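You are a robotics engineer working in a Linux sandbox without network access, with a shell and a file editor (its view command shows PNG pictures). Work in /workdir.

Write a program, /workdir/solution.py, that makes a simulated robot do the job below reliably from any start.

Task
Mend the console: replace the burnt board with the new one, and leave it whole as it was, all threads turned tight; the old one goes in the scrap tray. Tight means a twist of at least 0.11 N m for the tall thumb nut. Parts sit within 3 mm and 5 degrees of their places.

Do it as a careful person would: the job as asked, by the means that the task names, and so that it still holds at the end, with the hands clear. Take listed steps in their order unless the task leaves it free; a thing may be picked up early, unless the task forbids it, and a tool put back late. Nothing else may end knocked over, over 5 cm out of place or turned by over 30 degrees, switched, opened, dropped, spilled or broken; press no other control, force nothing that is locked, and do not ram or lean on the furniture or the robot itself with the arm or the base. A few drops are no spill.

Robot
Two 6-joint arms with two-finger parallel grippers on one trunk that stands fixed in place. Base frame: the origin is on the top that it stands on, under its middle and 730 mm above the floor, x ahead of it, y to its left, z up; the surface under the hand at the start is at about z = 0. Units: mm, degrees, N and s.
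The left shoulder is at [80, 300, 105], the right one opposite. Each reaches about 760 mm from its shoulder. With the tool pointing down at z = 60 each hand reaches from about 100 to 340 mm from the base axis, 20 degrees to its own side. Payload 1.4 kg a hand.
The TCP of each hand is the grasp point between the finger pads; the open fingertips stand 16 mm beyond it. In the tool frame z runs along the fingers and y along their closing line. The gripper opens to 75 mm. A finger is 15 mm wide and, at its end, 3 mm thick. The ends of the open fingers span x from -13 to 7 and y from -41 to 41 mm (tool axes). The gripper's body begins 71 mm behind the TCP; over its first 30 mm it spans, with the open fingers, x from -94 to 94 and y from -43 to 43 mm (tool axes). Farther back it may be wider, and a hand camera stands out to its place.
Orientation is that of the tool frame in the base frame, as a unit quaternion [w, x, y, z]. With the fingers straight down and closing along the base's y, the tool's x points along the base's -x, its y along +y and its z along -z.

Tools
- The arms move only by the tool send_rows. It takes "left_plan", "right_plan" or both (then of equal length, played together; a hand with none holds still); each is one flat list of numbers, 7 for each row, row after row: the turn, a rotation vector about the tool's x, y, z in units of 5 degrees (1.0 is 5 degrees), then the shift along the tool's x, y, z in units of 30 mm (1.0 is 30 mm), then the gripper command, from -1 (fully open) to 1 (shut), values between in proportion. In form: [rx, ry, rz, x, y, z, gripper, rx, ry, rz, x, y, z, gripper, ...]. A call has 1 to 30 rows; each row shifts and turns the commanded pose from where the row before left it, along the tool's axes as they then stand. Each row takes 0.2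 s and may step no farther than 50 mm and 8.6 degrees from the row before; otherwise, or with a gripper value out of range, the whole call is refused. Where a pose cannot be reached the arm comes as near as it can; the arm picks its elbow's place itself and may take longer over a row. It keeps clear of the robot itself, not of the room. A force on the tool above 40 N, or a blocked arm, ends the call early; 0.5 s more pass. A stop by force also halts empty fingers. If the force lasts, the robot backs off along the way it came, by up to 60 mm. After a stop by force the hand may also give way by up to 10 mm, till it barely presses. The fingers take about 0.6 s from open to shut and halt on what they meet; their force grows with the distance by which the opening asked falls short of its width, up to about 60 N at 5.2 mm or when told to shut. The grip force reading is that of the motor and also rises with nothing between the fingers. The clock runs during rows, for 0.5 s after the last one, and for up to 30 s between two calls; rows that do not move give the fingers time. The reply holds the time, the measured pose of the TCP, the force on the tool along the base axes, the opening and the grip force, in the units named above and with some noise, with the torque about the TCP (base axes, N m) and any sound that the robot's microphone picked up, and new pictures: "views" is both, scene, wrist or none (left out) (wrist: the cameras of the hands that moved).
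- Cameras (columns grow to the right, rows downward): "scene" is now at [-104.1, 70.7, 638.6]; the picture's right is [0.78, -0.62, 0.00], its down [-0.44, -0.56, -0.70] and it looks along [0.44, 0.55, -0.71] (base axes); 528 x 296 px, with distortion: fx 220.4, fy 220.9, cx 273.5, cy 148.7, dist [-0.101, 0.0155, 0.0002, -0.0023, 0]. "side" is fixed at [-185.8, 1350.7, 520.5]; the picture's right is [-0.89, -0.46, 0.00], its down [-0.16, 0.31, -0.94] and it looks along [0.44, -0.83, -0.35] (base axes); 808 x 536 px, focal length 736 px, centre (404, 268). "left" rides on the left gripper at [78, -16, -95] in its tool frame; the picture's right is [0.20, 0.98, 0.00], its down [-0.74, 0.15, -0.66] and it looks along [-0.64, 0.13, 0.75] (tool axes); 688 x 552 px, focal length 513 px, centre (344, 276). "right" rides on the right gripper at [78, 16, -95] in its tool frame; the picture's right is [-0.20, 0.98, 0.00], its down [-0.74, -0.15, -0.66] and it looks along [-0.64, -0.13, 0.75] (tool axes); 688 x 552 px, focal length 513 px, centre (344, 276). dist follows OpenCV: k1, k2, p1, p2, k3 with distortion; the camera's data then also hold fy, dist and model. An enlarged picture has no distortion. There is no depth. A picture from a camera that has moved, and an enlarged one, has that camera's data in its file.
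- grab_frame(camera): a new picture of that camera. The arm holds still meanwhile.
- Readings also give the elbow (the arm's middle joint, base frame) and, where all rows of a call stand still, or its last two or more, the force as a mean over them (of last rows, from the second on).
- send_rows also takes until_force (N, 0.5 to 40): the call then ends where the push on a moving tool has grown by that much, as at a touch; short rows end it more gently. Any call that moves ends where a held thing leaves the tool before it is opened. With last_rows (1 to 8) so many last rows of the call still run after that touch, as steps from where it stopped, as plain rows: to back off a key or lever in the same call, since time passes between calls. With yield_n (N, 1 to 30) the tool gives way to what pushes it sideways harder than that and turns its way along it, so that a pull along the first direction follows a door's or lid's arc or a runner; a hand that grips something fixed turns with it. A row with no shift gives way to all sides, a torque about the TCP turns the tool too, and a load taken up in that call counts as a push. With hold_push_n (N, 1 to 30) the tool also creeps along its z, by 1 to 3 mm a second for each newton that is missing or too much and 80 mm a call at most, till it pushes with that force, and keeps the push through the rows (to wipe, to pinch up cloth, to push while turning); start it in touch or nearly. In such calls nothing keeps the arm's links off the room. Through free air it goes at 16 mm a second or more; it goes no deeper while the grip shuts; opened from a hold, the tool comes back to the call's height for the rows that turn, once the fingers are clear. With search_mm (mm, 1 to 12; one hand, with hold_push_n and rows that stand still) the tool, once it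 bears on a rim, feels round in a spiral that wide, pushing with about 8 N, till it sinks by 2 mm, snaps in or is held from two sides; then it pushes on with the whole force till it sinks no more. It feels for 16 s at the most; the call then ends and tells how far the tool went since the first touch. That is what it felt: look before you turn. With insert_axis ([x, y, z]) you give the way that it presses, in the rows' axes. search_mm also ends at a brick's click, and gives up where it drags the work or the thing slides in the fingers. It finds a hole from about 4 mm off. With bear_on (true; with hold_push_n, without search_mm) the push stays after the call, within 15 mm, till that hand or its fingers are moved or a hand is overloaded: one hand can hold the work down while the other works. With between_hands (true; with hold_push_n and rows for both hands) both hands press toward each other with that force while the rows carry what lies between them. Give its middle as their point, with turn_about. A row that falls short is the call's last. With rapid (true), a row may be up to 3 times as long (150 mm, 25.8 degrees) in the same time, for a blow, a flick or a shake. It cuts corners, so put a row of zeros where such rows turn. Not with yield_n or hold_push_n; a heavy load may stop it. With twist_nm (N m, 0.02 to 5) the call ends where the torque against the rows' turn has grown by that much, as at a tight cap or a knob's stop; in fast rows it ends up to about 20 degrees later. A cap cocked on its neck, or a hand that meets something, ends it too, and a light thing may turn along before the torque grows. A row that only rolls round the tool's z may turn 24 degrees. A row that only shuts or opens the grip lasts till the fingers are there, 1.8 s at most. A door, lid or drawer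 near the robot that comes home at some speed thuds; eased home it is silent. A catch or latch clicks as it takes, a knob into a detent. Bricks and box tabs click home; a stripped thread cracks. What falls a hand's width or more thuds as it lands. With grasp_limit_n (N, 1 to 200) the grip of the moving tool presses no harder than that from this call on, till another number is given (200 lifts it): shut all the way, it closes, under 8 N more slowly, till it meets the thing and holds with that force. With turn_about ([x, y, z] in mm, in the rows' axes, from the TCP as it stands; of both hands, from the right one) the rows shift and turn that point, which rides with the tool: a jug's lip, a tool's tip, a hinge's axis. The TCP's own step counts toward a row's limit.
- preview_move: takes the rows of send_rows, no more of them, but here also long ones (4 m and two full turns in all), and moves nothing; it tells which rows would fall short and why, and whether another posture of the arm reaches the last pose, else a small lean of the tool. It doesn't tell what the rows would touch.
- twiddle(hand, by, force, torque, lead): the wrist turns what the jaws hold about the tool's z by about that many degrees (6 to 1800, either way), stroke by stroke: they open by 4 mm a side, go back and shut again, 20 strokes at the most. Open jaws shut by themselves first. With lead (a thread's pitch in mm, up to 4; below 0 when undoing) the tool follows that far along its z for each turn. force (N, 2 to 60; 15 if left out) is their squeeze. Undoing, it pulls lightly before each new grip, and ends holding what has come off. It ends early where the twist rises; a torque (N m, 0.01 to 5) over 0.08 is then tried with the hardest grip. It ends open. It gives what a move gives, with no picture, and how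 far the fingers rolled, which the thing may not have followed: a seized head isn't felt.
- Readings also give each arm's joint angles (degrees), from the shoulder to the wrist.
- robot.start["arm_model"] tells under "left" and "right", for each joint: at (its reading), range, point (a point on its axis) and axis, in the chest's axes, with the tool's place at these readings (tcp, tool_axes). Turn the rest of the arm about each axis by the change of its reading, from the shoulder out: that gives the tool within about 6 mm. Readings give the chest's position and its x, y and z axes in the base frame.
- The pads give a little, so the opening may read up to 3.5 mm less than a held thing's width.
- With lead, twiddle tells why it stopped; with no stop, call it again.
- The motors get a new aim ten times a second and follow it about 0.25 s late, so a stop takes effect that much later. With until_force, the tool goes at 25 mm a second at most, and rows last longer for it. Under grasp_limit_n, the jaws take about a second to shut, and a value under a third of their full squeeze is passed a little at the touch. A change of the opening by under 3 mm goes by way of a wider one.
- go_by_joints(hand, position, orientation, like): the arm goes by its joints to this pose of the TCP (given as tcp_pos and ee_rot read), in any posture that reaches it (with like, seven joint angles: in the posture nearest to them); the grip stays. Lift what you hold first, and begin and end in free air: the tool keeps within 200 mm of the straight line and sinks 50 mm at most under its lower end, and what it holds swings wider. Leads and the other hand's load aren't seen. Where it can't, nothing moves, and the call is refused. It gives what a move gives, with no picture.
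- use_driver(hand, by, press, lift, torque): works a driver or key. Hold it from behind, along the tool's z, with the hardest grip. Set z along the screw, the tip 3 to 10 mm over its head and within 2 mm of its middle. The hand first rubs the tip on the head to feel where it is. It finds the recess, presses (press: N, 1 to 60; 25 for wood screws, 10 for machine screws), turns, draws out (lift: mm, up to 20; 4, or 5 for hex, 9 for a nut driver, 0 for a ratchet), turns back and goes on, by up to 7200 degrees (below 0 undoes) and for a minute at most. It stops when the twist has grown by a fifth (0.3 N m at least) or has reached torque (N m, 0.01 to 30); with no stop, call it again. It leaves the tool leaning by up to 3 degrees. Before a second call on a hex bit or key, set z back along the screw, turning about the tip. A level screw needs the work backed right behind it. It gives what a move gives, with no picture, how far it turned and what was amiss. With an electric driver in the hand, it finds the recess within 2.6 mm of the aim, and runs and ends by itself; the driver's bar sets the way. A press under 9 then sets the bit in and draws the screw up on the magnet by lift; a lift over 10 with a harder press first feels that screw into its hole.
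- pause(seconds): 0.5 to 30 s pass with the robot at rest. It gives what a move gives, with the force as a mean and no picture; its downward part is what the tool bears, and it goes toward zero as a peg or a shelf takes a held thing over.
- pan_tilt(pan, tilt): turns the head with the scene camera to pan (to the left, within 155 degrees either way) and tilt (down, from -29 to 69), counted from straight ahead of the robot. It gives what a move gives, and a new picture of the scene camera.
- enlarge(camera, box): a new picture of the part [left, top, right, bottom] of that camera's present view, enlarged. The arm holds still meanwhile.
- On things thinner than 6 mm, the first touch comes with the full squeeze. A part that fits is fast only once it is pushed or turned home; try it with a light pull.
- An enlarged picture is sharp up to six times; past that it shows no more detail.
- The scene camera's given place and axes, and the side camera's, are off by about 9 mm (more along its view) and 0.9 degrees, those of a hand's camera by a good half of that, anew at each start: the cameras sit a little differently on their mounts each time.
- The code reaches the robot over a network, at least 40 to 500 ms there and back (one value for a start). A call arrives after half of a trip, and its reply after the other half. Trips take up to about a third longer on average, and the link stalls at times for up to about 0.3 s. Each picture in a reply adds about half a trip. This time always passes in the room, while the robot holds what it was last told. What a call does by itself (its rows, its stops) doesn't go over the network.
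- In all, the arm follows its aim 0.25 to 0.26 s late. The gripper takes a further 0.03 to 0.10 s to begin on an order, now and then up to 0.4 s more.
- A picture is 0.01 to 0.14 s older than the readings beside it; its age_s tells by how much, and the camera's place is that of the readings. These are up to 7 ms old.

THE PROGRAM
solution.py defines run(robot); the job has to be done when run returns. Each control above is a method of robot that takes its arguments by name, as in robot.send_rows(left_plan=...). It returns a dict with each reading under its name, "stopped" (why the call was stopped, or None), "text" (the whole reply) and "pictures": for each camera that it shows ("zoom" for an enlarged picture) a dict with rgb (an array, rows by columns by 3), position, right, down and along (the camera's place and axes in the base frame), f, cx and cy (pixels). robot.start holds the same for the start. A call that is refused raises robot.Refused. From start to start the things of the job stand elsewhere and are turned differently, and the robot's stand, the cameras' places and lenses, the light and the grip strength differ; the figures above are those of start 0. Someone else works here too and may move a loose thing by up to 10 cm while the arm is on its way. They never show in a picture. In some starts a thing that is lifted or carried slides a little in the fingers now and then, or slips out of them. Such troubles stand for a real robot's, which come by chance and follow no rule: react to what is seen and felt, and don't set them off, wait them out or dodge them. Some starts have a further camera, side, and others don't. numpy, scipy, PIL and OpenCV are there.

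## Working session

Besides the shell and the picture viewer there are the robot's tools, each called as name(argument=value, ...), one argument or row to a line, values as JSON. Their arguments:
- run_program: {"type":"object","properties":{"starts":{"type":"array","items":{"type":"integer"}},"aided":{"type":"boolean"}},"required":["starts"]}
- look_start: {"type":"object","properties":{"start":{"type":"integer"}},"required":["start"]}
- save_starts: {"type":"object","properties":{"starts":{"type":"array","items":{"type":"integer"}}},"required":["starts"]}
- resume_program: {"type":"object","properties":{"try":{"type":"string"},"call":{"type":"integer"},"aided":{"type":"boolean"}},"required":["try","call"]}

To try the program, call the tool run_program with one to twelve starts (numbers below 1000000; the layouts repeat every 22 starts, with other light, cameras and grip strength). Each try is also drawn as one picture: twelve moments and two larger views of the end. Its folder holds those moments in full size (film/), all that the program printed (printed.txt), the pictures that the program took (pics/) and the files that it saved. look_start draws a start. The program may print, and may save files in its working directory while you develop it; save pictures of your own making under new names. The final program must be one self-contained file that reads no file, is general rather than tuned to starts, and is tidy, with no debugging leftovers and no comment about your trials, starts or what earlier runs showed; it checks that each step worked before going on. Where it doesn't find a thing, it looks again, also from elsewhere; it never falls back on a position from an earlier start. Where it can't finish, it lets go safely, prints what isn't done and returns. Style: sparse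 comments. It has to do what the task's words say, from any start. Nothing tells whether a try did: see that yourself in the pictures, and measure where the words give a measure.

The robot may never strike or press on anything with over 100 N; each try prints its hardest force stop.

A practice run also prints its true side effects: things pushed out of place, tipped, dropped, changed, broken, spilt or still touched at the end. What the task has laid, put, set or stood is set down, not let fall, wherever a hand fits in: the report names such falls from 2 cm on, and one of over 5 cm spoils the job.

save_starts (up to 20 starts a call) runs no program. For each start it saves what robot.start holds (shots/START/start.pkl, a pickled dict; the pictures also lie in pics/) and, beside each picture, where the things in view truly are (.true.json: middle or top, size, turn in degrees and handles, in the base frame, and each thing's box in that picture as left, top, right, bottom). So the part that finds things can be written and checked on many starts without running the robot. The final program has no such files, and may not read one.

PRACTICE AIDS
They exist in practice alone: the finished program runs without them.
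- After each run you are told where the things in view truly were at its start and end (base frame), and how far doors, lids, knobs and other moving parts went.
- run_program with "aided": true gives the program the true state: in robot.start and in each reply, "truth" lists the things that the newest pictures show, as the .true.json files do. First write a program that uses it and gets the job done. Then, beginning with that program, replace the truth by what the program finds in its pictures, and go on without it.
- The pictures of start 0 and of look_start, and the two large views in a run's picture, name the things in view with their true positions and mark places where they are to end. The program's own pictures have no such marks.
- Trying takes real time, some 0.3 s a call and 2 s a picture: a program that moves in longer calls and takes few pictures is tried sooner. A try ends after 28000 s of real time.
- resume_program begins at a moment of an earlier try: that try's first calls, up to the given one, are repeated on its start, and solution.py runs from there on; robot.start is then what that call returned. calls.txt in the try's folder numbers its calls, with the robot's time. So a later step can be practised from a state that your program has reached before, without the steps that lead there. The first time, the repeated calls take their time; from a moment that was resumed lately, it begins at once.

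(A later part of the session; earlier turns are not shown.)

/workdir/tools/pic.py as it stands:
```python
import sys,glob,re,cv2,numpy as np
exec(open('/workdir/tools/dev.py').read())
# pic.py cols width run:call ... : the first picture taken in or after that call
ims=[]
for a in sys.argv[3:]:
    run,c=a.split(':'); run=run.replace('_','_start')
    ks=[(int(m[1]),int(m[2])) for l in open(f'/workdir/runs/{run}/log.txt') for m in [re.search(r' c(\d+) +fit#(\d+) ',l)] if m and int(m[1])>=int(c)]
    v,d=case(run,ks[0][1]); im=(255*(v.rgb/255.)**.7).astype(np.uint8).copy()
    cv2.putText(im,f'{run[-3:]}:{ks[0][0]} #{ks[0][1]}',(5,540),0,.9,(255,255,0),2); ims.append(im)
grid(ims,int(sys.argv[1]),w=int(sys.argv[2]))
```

```bash
cd /workdir && for a in "182 475" "182 494" "185 178" "185 193" "188 312" "192 304"; do set -- $a; echo "== $a"; grep -B9 " c$2 TROUBLE" runs/030_start$1/log.txt | grep -v "fit#" | cut -c1-175 | tail -7; done; python3 tools/pic.py 4 420 030_186:260 030_186:269 030_186:272 030_186:294 030_190:185 030_190:308 030_190:320 030_190:336 030_183:169 030_183:264 030_183:306 030_183:342
```

```text
== 182 475
 902.7 c469     mv go 5 [361.7  53.   49.1   3.9  -1.1   0.4] err [ 2.2 -0.6  2.8 -0.3 -0.4  0.1] F [-0.6 -0.6  1.4] M -0.02 gap 51.8
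 903.7 c470     mv settle 1 [359.5  52.7  45.4   3.7  -1.    0.2] err [ 0.  -0.9 -0.9 -0.1 -0.2  0. ] F [0.4 0.4 1.4] M -0.01 gap 51.8
 904.9 c471    grip (0, 200) 31.4 [359.4  53.   45.    3.7  -1.    0.1]
 906.0 c472     mv go 2 [358.4  53.9  50.7   3.8  -0.7  -0.1] err [-1.   0.9 -2.3  0.2  0.4 -0. ] F [-0.5  0.3 -2.6] M -0.01 gap 31.4
 907.0 c473     mv go 2 [358.1  54.5  53.9   3.8  -0.6  -0.2] err [-1.3  1.5 -3.1  0.3  0.5 -0. ] F [-1.1  0.9 -1.8] M -0.06 gap 31.4
 909.2 c474   ! send_rows {'stopped': 'stopped in row 8 (left hand): the held thing left the tool; the commanded pose is now the measured one'}
 910.1 c475 TROUBLE the top shell has slipped from the fingers ['close_shell', 'find', '<genexpr>', 'sighted', 'travel', 'travel', 'go', 'play']
== 182 494
 928.8 c488   see top shell [363.4  45.3   7.3   3.7] tilt 1 2.8 bend [3.3 2.8]
 930.8 c489     mv go 5 [361.2  69.   46.9   4.   -1.1   0.3] err [-0.2 -0.3  1.1 -0.3 -0.4  0.3] F [0.2 0.4 1.8] M -0.04 gap 52.1
 932.5 c490    grip (0, 200) 31.4 [361.7  68.9  46.6   4.2  -1.2   0.3]
 933.7 c491     mv go 3 [361.5  70.5  52.5   4.4  -1.1  -0.1] err [-0.2  1.6 -2.1  0.5  0.1  0.2] F [-1.6 -0.1 -2.7] M -0.04 gap 31.4
 934.8 c492     mv go 2 [359.7  68.7  56.1   4.   -0.9  -0. ] err [-2.  -0.2 -2.5  0.3  0.3 -0.2] F [-1.2  0.9 -2.7] M 0.0 gap 31.4
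 937.2 c493   ! send_rows {'stopped': 'stopped in row 9 (left hand): the held thing left the tool; the commanded pose is now the measured one'}
 938.0 c494 TROUBLE the top shell has slipped from the fingers ['close_shell', 'find', '<genexpr>', 'sighted', 'travel', 'travel', 'go', 'play']
== 185 178
 381.2 c172   see console [399.8 322.5   6.6 -91.9]  5.0 bend [-0.3  1.9]
 385.4 c173     mv go 4 [373.2 340.8  67.8 -93.5  -0.5   0.2] err [ 0.8 -0.7  0.1 -0.2 -0.5  0.1] F [0.  0.8 0.7] M -0.01 gap 37.8
 385.4 c174   see console [401.4 321.7   6.8 -92. ]  1.8 bend [-0.3  1.9]
 388.6 c175     mv go 4 [373.9 340.9  50.8 -94.1   0.1  -0.1] err [-0.1  0.2 -1.1  0.1  0.1 -0.4] F [-0.4  0.3  1.2] M 0.0 gap 37.8
 390.6 c176    grip (0, 30) 18.9 [373.6 340.9  49.7 -94.3   0.4  -0.1]
 394.9 c177   ! send_rows {'stopped': 'stopped in row 17 (left hand): the held thing left the tool; the commanded pose is now the measured one'}
 395.9 c178 TROUBLE the thumb nut has slipped from the fingers ['<module>', 'unscrew', 'stroke', 'play']
== 185 193
 420.1 c187   see console [399.4 322.4   6.7 -91.8]  4.9 bend [-0.3  1.9]
 423.7 c188     mv go 4 [372.2 342.2  67.6 -93.8   0.5  -0.1] err [ 0.3  0.9 -0.2  0.1  0.5 -0.2] F [-0.5 -0.2  0.5] M 0.06 gap 37.8
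 423.7 c189   see console [399.1 321.9   6.4 -92.1]  0.7 bend [0.  1.8]
 426.9 c190     mv go 5 [372.4 340.5  51.9 -94.   -0.2  -0. ] err [ 0.6 -0.4  0.4  0.  -0.2 -0.1] F [ 0.   0.5 -0.1] M 0.03 gap 37.8
 428.9 c191    grip (0, 30) 17.9 [373.  340.6  50.3 -94.   -0.4   0.1]
 433.1 c192   ! send_rows {'stopped': 'stopped in row 17 (left hand): the held thing left the tool; the commanded pose is now the measured one'}
 434.1 c193 TROUBLE the thumb nut has slipped from the fingers ['<module>', 'unscrew', 'stroke', 'play']
== 188 312
 590.3 c309     mv go 2 [309.8 278.3  44.9  11.3   1.4  -1.1] err [-0.1 -0.2 -2.6  0.1  0.2  0. ] F [ 0.3 -0.2 -1.9] M -0.02 gap 17.8
 591.5 c310     mv go 2 [309.6 278.9  50.   11.    1.1  -1.2] err [-0.3  0.4 -1.5  0.1  0.  -0.2] F [ 0.5 -0.3 -1.4] M -0.01 gap 17.8
 591.5 c310  > put_aside left
 591.5 c310  spot for thumb nut [375. 360.   6.  11.]
 591.5 c310   PLACE thumb nut [375. 360.   6.  11.] tilt 0 lean 0
 594.0 c311   ! send_rows {'stopped': 'stopped in row 8 (left hand): the held thing left the tool; the commanded pose is now the measured one'}
 595.0 c312 TROUBLE the thumb nut has slipped from the fingers ['clear_console', 'set_aside', 'put_aside', 'set_down', 'travel', 'travel', 'go', 'play']
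== 192 304
 541.1 c299     mv settle 1 [340.   60.8  32.6 -52.2   0.1  -0. ] err [-0.4  0.4 -0.8  0.   0.1 -0. ] F [ 2.7 -2.2 -0.1] M 0.04 gap 31.6
 542.8 c300    grip (0, 30) 17.8 [341.2  59.7  32.3 -52.4  -0.2   0.4]
 544.0 c301     mv go 3 [340.4  60.6  39.1 -52.4  -0.1   0.4] err [-0.8  0.9 -1.2  0.1  0.1 -0. ] F [ 0.5 -0.6 -0.7] M 0.02 gap 17.8
 545.1 c302     mv go 2 [340.5  60.6  43.1 -52.3  -0.    0.3] err [-0.7  0.9 -1.2  0.1  0.2  0.1] F [-0.5 -0.1 -1.4] M -0.01 gap 17.8
 545.1 c302  > insert 
 548.1 c303   ! send_rows {'stopped': 'stopped in row 11 (left hand): the held thing left the tool; the commanded pose is now the measured one'}
 549.0 c304 TROUBLE the thumb nut has slipped from the fingers ['insert', 'find', '<genexpr>', 'sighted', 'travel', 'travel', 'go', 'play']
```

View /workdir/view/a.png

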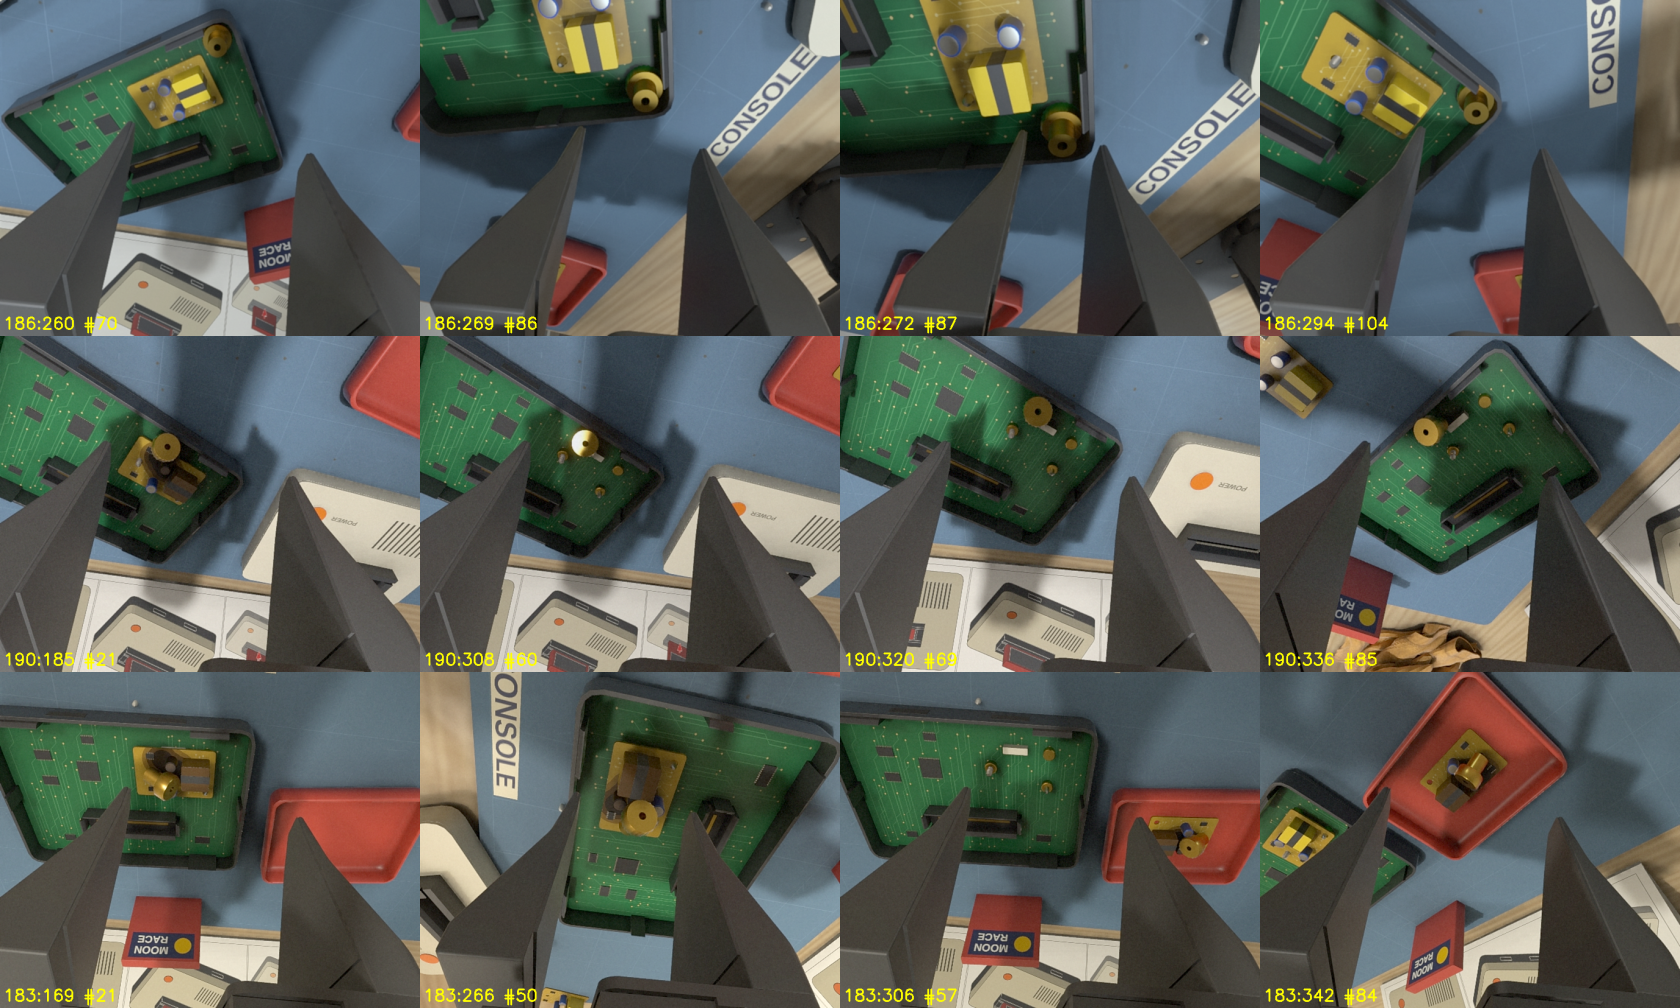

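```bash
cd /workdir && cat src/20_view.py
```

```text
# Seeing

def camera_pose(picture):
    T = np.eye(4)
    T[:3, :3] = Rotation.from_matrix(np.c_[picture['right'], picture['down'], picture['along']]).as_matrix()
    T[:3, 3] = picture['position']
    return T


class View:
    """One picture, white-balanced on the mat, with the camera's pose in the base frame."""

    def __init__(self, picture, pose=None):
        self.rgb, self.f = picture['rgb'], picture['f']
        self.centre = np.array([picture['cx'], picture['cy']]) - 0.5
        self.size = np.array(self.rgb.shape[1::-1])
        self.pose = camera_pose(picture) if pose is None else pose
        self.features = cv2.GaussianBlur(features(self.rgb), (0, 0), 0.9)
        self.light = cv2.GaussianBlur(np.float32(self.rgb / 255) ** 2.2, (0, 0), 0.7)
        self.hidden = np.zeros(self.rgb.shape[:2], bool)
        self.likeness = self.classify()
        self.ground = np.argmax([self.blurred(name, 25) for name in NAMES[:4]], 0).ravel()

    def classify(self):
        flat = self.features.reshape(-1, 3)
        mat = flat[(flat[:, 0] > 1.75) & (flat[:, 1] < -0.1) & (abs(flat[:, 2] - 0.03) < 0.12)]
        tint = np.median(mat, 0) - PALETTE[0] if len(mat) > 0.02 * len(flat) else np.array([0, 0.05, 0])
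        index = [np.rint((f - steps[0]) / (steps[1] - steps[0])).astype(int) for f, steps in zip((flat - tint * [0, 1, 1]).T, FEATURE_STEPS)]
        return LIKENESS[:, np.ravel_multi_index(index, [len(steps) for steps in FEATURE_STEPS], mode='clip')]

    def blurred(self, name, width):
        return cv2.blur(self.likeness[NAMES.index(name)].reshape(self.hidden.shape), (width, width))

    def hide(self, shape, pose, margin=4):
        cover = np.zeros(self.hidden.shape, np.uint8)
        for solid in shape.solids:
            outline = np.clip(self.project(apply(pose, solid.corners)), -9000, 9000).astype(np.int32)
            cv2.fillConvexPoly(cover, cv2.convexHull(outline), 1)
        self.hidden = self.hidden | (cv2.dilate(cover, np.ones((2 * margin + 1,) * 2)) > 0)

    def project(self, points):
        return points[..., :2] / np.maximum(points[..., 2:], 1) * self.f + self.centre

    def rays(self, pixels):
        rays = np.c_[(pixels - self.centre) / self.f, np.ones(len(pixels))]
        return rays / norm(rays, axis=1)[:, None]

    def on_level(self, pixels, z):
        ways = self.rays(pixels) @ self.pose[:3, :3].T
        return self.pose[:3, 3] + ways * (z - self.pose[2, 3]) / np.minimum(ways[:, 2:], -0.01)

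    def place(self, pixels):
        """Flat pixel numbers, and whether the picture shows the room there."""
        x, y = pixels[..., 0] + 0.5, pixels[..., 1] + 0.5
        inside = (x > 2) & (x < self.size[0] - 2) & (y > 2) & (y < self.size[1] - 2)
        number = (y.astype(int) * self.size[0] + x.astype(int)) * inside
        return number, inside & ~self.hidden.ravel()[number]

    def shows(self, pixels):
        return self.place(pixels)[1]


class Probes:
    """Points on and around the first placed shape, in its frame, with the colours expected there."""

    def __init__(self, view, placed, most=40):
        shape, pose = placed[0]
        pixels = np.clip(view.project(apply(pose, shape.corners)), -60, view.size + 60)
        low, high = pixels.min(0), pixels.max(0)
        cell = max(np.sqrt(np.prod(high - low)) / 26, 0.7)
        xs, ys = (np.arange(a - 3.3 * cell, b + 3.3 * cell, cell) for a, b in zip(low, high))
        rays = view.rays(lattice(xs, ys))
        depth, _, colour, item, _ = cast(rays, placed)
        away, (i, j) = distance_transform_edt((item != 0).reshape(len(xs), -1), return_indices=True)
        depth = np.where(item < 0, depth[(i * len(ys) + j).ravel()], depth)
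        index, weights = [], []
        for kind in np.unique(colour):
            group = np.flatnonzero((colour == kind) & (away.ravel() < 3.1))
            if len(group):
                index.append(group[np.linspace(0, len(group) - 1, min(most, len(group))).astype(int)])
                weights.append(np.full(len(index[-1]), len(group) ** 0.6 / len(index[-1])))
        index, weights = np.concatenate(index), np.concatenate(weights)
        self.view, self.weights = view, weights / weights.sum()
        self.points = apply(inv(pose), rays[index] * np.minimum(depth[index], 3000)[:, None])
        self.around = colour[index] < 0
        self.colours = np.where(self.around, shape.solids[0].colour, colour[index])

    def score(self, points):
        """From 0 to 1 for each set of the points, given in the camera; unseen ones count as 0.4."""
        number, shown = self.view.place(self.view.project(points))
        like = self.view.likeness[self.colours, number]
        return np.where(shown, np.where(self.around, 1 - like, like), 0.4) @ self.weights


def resemblance(view, placed):
    probes = Probes(view, placed)
    return probes.score(apply(placed[0][1], probes.points))


def glint(view, shape, pose):
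    """How much the brightest streak on a shape stands out from the rest of its colour."""
    number, shown = view.place(view.project(apply(pose, 0.8 * shape.wire + 0.2 * shape.middle)))
    number = number[shown & (view.likeness[shape.solids[0].colour, number] > 0.5)]
    return np.ptp(np.percentile(view.features[..., 0].ravel()[number], [80, 99])) if len(number) > 50 else 0


def along_with(placed, pose):
    change = pose @ inv(placed[0][1])
    return [(shape, change @ old) for shape, old in placed]


def sweep(view, placed, reach, count=4):
    """The best few poses within reach (mm) of the given one, at its height and tilt."""
    shape, pose = placed[0]
    flat = inv(view.pose) @ at(*apply(view.pose @ pose, shape.middle))
    size = np.ptp(shape.corners[:, :2], axis=0).mean()
    step = size / 11
    shifts = lattice(*[np.arange(-(reach // step), reach // step + 1) * step] * 2, [0.0])
    middles = view.project(apply(flat, shifts))
    number, shown = view.place(middles)
    width = int(size * view.f / flat[2, 3]) + 1
    likely = view.blurred(NAMES[shape.solids[0].colour], width).ravel()[number] > 0.12
    shifts = shifts[np.where(shown, likely, ((middles > -width / 2) & (middles < view.size + width / 2)).all(1))]
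    if not len(shifts):
        return []
    yaws = 15 * (np.arange(np.ceil(shape.period / 15)) - shape.period // 30)
    moves = (shifts @ flat[:3, :3].T)[:, None].astype(np.float32)
    scores = []
    for yaw in yaws:
        turned = flat @ at(yaw=yaw) @ inv(flat) @ pose
        probes = Probes(view, along_with(placed, turned), 16)
        scores.append(probes.score(apply(turned, probes.points).astype(np.float32) + moves))
    scores, found = np.array(scores), []
    for _ in range(count):
        i, j = np.unravel_index(scores.argmax(), scores.shape)
        if scores[i, j] > 0.42:
            found.append(flat @ at(*shifts[j], yaws[i]) @ inv(flat) @ pose)
        scores[np.ix_(abs(wrap(yaws - yaws[i])) < 50, norm(shifts - shifts[j], axis=1) < 0.4 * size)] = 0
    return found


def fit_colours(view, placed, spread):
    """Improves the first shape's pose by sampling; spread says how far it may be off, along its own axes."""
    random, start = np.random.default_rng(0), placed[0][1]
    mean, variance = np.zeros(6), np.eye(6)
    for _ in range(2):
        probes = Probes(view, along_with(placed, start @ twist(mean * spread)))
        for _ in range(5):
            trials = random.multivariate_normal(mean, variance, 300)
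            moves = trials * spread
            points = probes.points @ Rotation.from_rotvec(-np.radians(moves[:, 3:])).as_matrix() + moves[:, None, :3]
            scores = probes.score(apply(start, points))
            best = np.argsort(0.004 * (trials ** 2).sum(1) - scores)[:30]
            mean, variance = trials[best].mean(0), 1.3 * np.cov(trials[best].T) + 0.1 * variance
    return start @ twist(mean * spread), scores[best].mean()


def visible_edges(view, placed):
    """The first shape's edge points that the view should show, each with the colour step across it."""
    shape, pose = placed[0]
    points = apply(pose, shape.points)
    pixels = view.project(points)
    ahead = view.project(points + 0.1 * shape.tangents @ pose[:3, :3].T) - pixels
    keep = np.flatnonzero(view.shows(pixels) & (norm(ahead, axis=1) > 1e-4))
    across = (ahead[keep] / norm(ahead[keep], axis=1)[:, None])[:, ::-1] * [1, -1]
    sides = np.r_[pixels[keep] + 1.5 * across, pixels[keep] - 1.5 * across]
    depth, normal, colour, item, owner = (a.reshape(2, len(keep), *a.shape[1:]) for a in cast(view.rays(sides), placed))
    colour = np.where(item < 0, view.ground[view.place(pixels[keep])[0]], colour)
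    beyond = depth - norm(points[keep], axis=1)
    own = ((item == 0) & (owner == shape.owners[keep]) & (abs(beyond) < 3)).any(0) & (beyond > -3).all(0)
    up = np.where(item < 0, 1, normal @ view.pose[2, :3])
    shaded = PALETTE[colour] + np.log(0.5 + 0.5 * np.clip(up, 0, 1))[..., None] * [0.45, 0, 0]
    crease = (colour[0] == colour[1]) & ((normal[0] * normal[1]).sum(1) < 0.5) & (colour[0] != NAMES.index('dark'))
    good = own & ((colour[0] != colour[1]) | crease)
    step = np.where(crease[:, None], 0, shaded[0] - shaded[1])
    return keep[good], across[good], step[good]


def sample(image, pixels):
    x, y = pixels.reshape(len(pixels), -1, 2).astype(np.float32).transpose(2, 0, 1)
    return cv2.remap(image, x, y, cv2.INTER_LINEAR, borderMode=cv2.BORDER_REPLICATE).reshape(*pixels.shape[:-1], 3)


def find_edges(view, pixels, across, step, reach):
    """The three strongest fitting edges along each normal: offsets (px) and strengths."""
    offsets = np.arange(-reach - 2, reach + 3)
    line = pixels[:, None] + offsets[:, None] * across[:, None]
    profile = sample(view.features, line)
    slope = profile[:, 2:] - profile[:, :-2]
    size = norm(step, axis=1)[:, None]
    coloured = np.einsum('nsc,nc->ns', slope, step) / np.maximum(size, 0.3) ** 2
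    score = np.where(size > 0, coloured, abs(slope[..., 0]) / 0.4)
    left, mid, right = score[:, :-2], score[:, 1:-1], score[:, 2:]
    peaks = np.where((mid > left) & (mid >= right) & (mid > 0.07) & view.shows(line[:, 2:-2]), mid, 0)
    best = np.argsort(-peaks, 1)[:, :3]
    found, window = offsets[2:-2][best], np.arange(-3, 4)
    for _ in range(2):  # blur moves an edge unless it is measured in linear light
        light = sample(view.light, pixels[:, None, None] + (found[..., None] + window)[..., None] * across[:, None, None])
        rise = np.einsum('nksc,nkc->nks', np.diff(light, axis=2), light[:, :, -2] - light[:, :, 1]).clip(0) ** 2
        found = found + rise @ (window[1:] - 0.5) / (rise.sum(2) + 1e-20)
    return found, np.minimum(np.take_along_axis(peaks, best, 1), 0.35) / 0.35


def pixel_jacobian(view, pose, points):
    """Pixels per mm and degree of a small motion in the points' own frame."""
    x, y, z = apply(pose, points).T
    lens = np.array([[z ** 0, 0 * z, -x / z], [0 * z, z ** 0, -y / z]]).transpose(2, 0, 1)
    shift = view.f / z[:, None, None] * lens @ pose[:3, :3]
    return np.concatenate([shift, np.radians(np.cross(points[:, None], shift))], 2)


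def fit_edges(view, placed, spread, expected=None, reaches=(12, 6, 3)):
    """Sharpens the first shape's pose; gives it with the share of its edges that were met, in the worst direction."""
    shape, pose = placed[0]
    expected = pose if expected is None else expected
    stiffness = np.diag(1 / np.square(spread, dtype=float))
    for reach in reaches:
        index, across, step = visible_edges(view, along_with(placed, pose))
        if len(index) < 12:
            return pose, 0.0
        points = shape.points[index]
        origin = view.project(apply(pose, points))
        offsets, strengths = find_edges(view, origin, across, step, reach)
        for scale in np.geomspace(0.6 * reach, max(0.8, 0.2 * reach), 6):
            misses = offsets - ((view.project(apply(pose, points)) - origin) * across).sum(1)[:, None]
            weights = strengths / (1 + (misses / scale) ** 2) ** 2
            pick = np.arange(len(index)), weights.argmax(1)
            miss, weight = misses[pick], weights[pick] * 0.3 / scale
            J = np.einsum('nk,nkj->nj', across, pixel_jacobian(view, pose, points))
            pull = J.T * weight @ miss - stiffness @ untwist(inv(expected) @ pose)
            pose = pose @ twist(np.linalg.solve(J.T * weight @ J + stiffness, pull))
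    met = (abs(miss) < 1.3) & (strengths[pick] > 0)
    flat = J[:, :2] / (norm(J[:, :3], axis=1)[:, None] + 1e-6)
    shares = eigvalsh(flat[met].T @ flat[met], flat.T @ flat + np.eye(2))
    return pose, shares.min()


def locate(view, placed, spread, reach=0, least=0.5, tries=None):
    """The first shape's pose near the given one, or within reach of it and turned any way; None if it isn't there."""
    guess = placed[0][1]

    def starts():
        yield guess, guess
        rough = fit_colours(view, placed, spread)[0]
        yield rough, guess
        for far in sweep(view, placed, reach) if reach else []:
            yield fit_colours(view, along_with(placed, far), spread)[0], far
        for way in np.radians(np.arange(0, 720, 45)):
            yield rough @ at(*spread[:2] * [np.cos(way), np.sin(way)] * (1 + way // 6.28)), guess

    best, best_share = None, least
    for count, (start, expected) in enumerate(islice(starts(), tries)):
        pose, share = fit_edges(view, along_with(placed, start), spread, expected)
        if share > best_share:
            if resemblance(view, along_with(placed, pose)) > 0.45:
                best, best_share = pose, share
        if count and best_share > 0.75:
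            break
    return best, best_share


def locate_colours(view, placed, spread, reach):
    """Poses that suit the first shape's colours, near the given one or within reach of it, with their scores; the best first."""
    starts = [placed[0][1], *(sweep(view, placed, reach, 5) if reach else [])]
    return sorted((fit_colours(view, along_with(placed, start), spread) for start in starts), key=itemgetter(1), reverse=True)


def locate_tray(view, guess):
    """The pose whose outline takes in most red and least else, even if little of it shows."""
    span = np.arange(-220, 221, 5.0)
    cells = lattice(span, span, [0.0])
    number, shown = view.place(view.project(apply(inv(view.pose), cells + guess[:3, 3] + [0, 0, 11])))
    red = (shown * (2 * view.blurred('red', 5).ravel()[number] - 1)).reshape(len(span), -1)
    best, best_score = None, 70
    for turn in range(-90, 90, 6):
        outline = np.float64((abs(apply(at(yaw=-yaw_of(guess) - turn), cells)[:, :2]) < [66, 51]).all(1))
        scores = cv2.filter2D(red, -1, outline.reshape(red.shape), borderType=cv2.BORDER_CONSTANT).ravel()
        scores -= 0.15 * norm(cells, axis=1) + 0.15 * abs(turn)
        if scores.max() > best_score:
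            best, best_score = inv(view.pose) @ at(*cells[scores.argmax()]) @ guess @ at(yaw=turn), scores.max()
    return best


def locate_fingers(view, fingers, nominal):
    """The tool's pose in its own camera, from a picture of the open fingers."""
    index, across, step = visible_edges(view, [(fingers, nominal)])
    light = cv2.GaussianBlur(view.features[..., 0], (0, 0), 2.5)
    slope = np.dstack([cv2.Sobel(light, -1, 1, 0), cv2.Sobel(light, -1, 0, 1)]) / 8
    shifts = lattice(np.arange(-12, 12.1, 0.8), np.arange(-12, 12.1, 0.8), np.arange(-21, 21.1, 1.5))
    pixels = view.project(apply(nominal, fingers.points[index]) + shifts[:, None])
    x, y = np.clip(pixels, 0, view.size - 1).round().astype(int).T
    scores = np.clip((slope[y, x] * (across * np.sign(step[:, :1]))[:, None]).sum(2), -0.005, 0.015).mean(0)
    return fit_edges(view, [(fingers, at(*shifts[scores.argmax()]) @ nominal)], [5, 5, 5, 0.35, 0.35, 0.35], reaches=(10, 6, 3, 2))
```

```bash
cd /workdir && cat tools/dev.py | head -60; cat tools/scans.py; sed -n '/^class Shape/,$p' src/10_solids.py
```

```text
import sys,os,pickle,glob,json
sys.path.insert(0,'/workdir/tools')
for f in sorted(glob.glob('/workdir/src/*.py')): exec(compile(open(f).read(),f,'exec'))
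from pics import load,rect
np.set_printoptions(precision=2,suppress=True,linewidth=200)
def overlay(view,shape,pose,others=(),g=.7,im=None,s=1):
    if im is None: im=cv2.resize((255*(view.rgb/255.)**g).astype(np.uint8),None,fx=s,fy=s,interpolation=cv2.INTER_CUBIC)
    idx,ac,st=visible_edges(view,[(shape,pose),*others])
    if len(idx):
      px=view.project(apply(pose,shape.points[idx])); o,w=find_edges(view,px,ac,st,3); ok=((abs(o)<1.3)&(w>0)).any(1)
      for p,k in zip(px,ok): cv2.circle(im,tuple(np.round(((p+.5)*s-.5)*8).astype(int).tolist()),8,(0,255,0) if k else (255,0,255),-1,cv2.LINE_AA,3)
    return im
def grid(ims,cols,out='/workdir/view/a.png',w=None):
    if w: ims=[cv2.resize(i,(w,int(i.shape[0]*w/i.shape[1])),interpolation=cv2.INTER_AREA) for i in ims]
    h=max(i.shape[0] for i in ims); w=max(i.shape[1] for i in ims); W=np.zeros((h*((len(ims)+cols-1)//cols),w*cols,3),np.uint8)
    for k,i in enumerate(ims): W[h*(k//cols):h*(k//cols)+i.shape[0],w*(k%cols):w*(k%cols)+i.shape[1]]=i
    cv2.imwrite(out,W[:,:,::-1])
def fit_params(build,par,free,views,poses,spread,others=None,reaches=(6,4,3,2),psig=3.,extra=None,group=None,backdrop='mat',keep=None,quiet=False,spacing=2.):
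    """Joint edge fit of shape parameters and poses. build(par,i)->solids; group[i]=pose index of view i"""
    par=dict(par); p0=dict(par); poses=list(poses); P0=list(poses); n=len(poses); m=len(free)
    if group is None: group=list(range(n))
    if extra is None: extra=[0]*len(views)
    for reach in reaches:
        H=np.zeros((m+6*n,m+6*n)); g=np.zeros(m+6*n); tot=[]; cache={}
        for i,v in enumerate(views):
            if extra[i] not in cache:
                S=Shape(build(par,extra[i]),spacing); dS=[]
                for k in free:
                    so=build(dict(par,**{k:par[k]+.01}),extra[i]); D=[]
                    for a,b in zip(S.solids,so):
                        for (a0,a1),(b0,b1) in zip(a.edges,b.edges):
                            L=norm(a1-a0)
                            if L>.05:
                                q=max(1,round(L/spacing)); t=(np.arange(q)[:,None]+.5)/q; D.append(((b0-a0)*(1-t)+(b1-a1)*t)/.01)
                    dS.append(np.concatenate(D))
                cache[extra[i]]=S,(np.stack(dS,2) if m else np.zeros((len(S.points),3,0)))
            S,dS=cache[extra[i]]; gi=group[i]; P=poses[gi]
            idx,ac,st=visible_edges(v,[(S,P),*(others(i,P) if others else ())])
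            if keep is not None: k=keep(S.points[idx]); idx,ac,st=idx[k],ac[k],st[k]
            if len(idx)<5: tot.append(0); continue
            pts=S.points[idx]; o,w=find_edges(v,v.project(apply(P,pts)),ac,st,reach)
            W=w/(1+(o/(.5*reach))**2)**2; pk=np.arange(len(idx)),W.argmax(1); o=o[pk]; W=W[pk]; tot.append(((abs(o)<1)&(W>0)).mean())
            J=np.einsum('nk,nkj->nj',ac,pixel_jacobian(v,P,pts)); Jp=np.einsum('nj,njk->nk',J[:,:3],dS[idx])
            A=np.c_[Jp,J]; ii=np.r_[:m,m+6*gi:m+6*gi+6]
            H[np.ix_(ii,ii)]+=A.T*W@A; g[ii]+=A.T*W@o
        for gi in range(n):
            ii=np.arange(m+6*gi,m+6*gi+6); k=1/np.square(spread,dtype=float); H[ii,ii]+=k; g[ii]-=k*untwist(inv(P0[gi])@poses[gi])
        H[range(m),range(m)]+=1/psig**2; g[:m]-=np.array([par[k]-p0[k] for k in free])/psig**2
        x=np.linalg.solve(H,g)
        for j,k in enumerate(free): par[k]+=x[j]
        poses=[P@twist(x[m+6*i:m+6*i+6]) for i,P in enumerate(poses)]
    sd=np.sqrt(np.diag(inv(H)))
    if not quiet: print(', '.join(f'{k}={par[k]:.2f}({sd[j]:.2f})' for j,k in enumerate(free))); print('share',np.array(tot))
    return par,poses
def logs(run):
    """picture file -> log entry (matched by content)"""
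    L=pickle.load(open(f'/workdir/runs/{run}/log.pkl','rb')); out={}
    for f in sorted(glob.glob(f'/workdir/runs/{run}/pics/*_left.png')+glob.glob(f'/workdir/runs/{run}/pics/*_right.png')):
        p=load(f); c=f.split('_')[-1][:-4]
        for l in L:
import re
def scans(runs,name):
    out=[]
    for run in runs:
        last=None
        for l in open(f'/workdir/runs/{run}/log.txt'):
            m=re.search(r' c(\d+) +fit#(\d+) ',l)
            if m: last=int(m.group(2))
            m=re.search(r' c(\d+) +SCAN (.*?) (True|False) (.*)',l)
            if m and m.group(2)==name: out.append((run,int(m.group(1)),last,m.group(3)=='True',m.group(4)))
    return out
class Shape:
    """Solids, the first of which gives the main colour, with points along their edges; period: the turn after which it looks alike."""

    def __init__(self, solids, spacing=2.0, period=360):
        self.solids, self.period = solids, period
        self.corners = np.concatenate([s.corners for s in solids])
        self.middle = (self.corners.min(0) + self.corners.max(0)) / 2
        samples = []
        for index, solid in enumerate(solids):
            for a, b in solid.edges:
                length = norm(b - a)
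                if length > 0.05:
                    n = max(1, round(length / spacing))
                    along = (np.arange(n)[:, None] + 0.5) / n
                    samples.append(np.c_[a + along * (b - a), np.tile([*(b - a) / length, index, solid.edged], (n, 1))])
        samples = np.concatenate(samples)
        self.wire, samples = samples[:, :3], samples[samples[:, 7] > 0]
        self.points, self.tangents, self.owners = samples[:, :3], samples[:, 3:6], samples[:, 6].astype(int)


def cast(rays, placed):
    """First hits of unit rays from the camera on (shape, pose in the camera) pairs."""
    n = len(rays)
    depth, normal = np.full(n, 1e6), np.zeros((n, 3))
    colour, item, owner = np.full((3, n), -1)
    for number, (shape, pose) in enumerate(placed):
        eye, ways = inv(pose)[:3, 3], rays @ pose[:3, :3]
        for index, solid in enumerate(shape.solids):
            offset = solid.middle - eye
            near = np.flatnonzero((ways @ offset) ** 2 > offset @ offset - solid.radius ** 2)
            if not len(near):
                continue
            slope = ways[near] @ solid.planes[:, :3].T + 1e-12
            reach = -(solid.planes[:, :3] @ eye + solid.planes[:, 3]) / slope
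            entries = np.where(slope < 0, reach, -1e9)
            entry = entries.max(1)
            hit = (entry < np.where(slope > 0, reach, 1e9).min(1)) & (entry > 0) & (entry < depth[near])
            near = near[hit]
            depth[near], colour[near], item[near], owner[near] = entry[hit], solid.colour, number, index
            normal[near] = solid.planes[entries[hit].argmax(1), :3] @ pose[:3, :3].T
    return depth, normal, colour, item, owner
```

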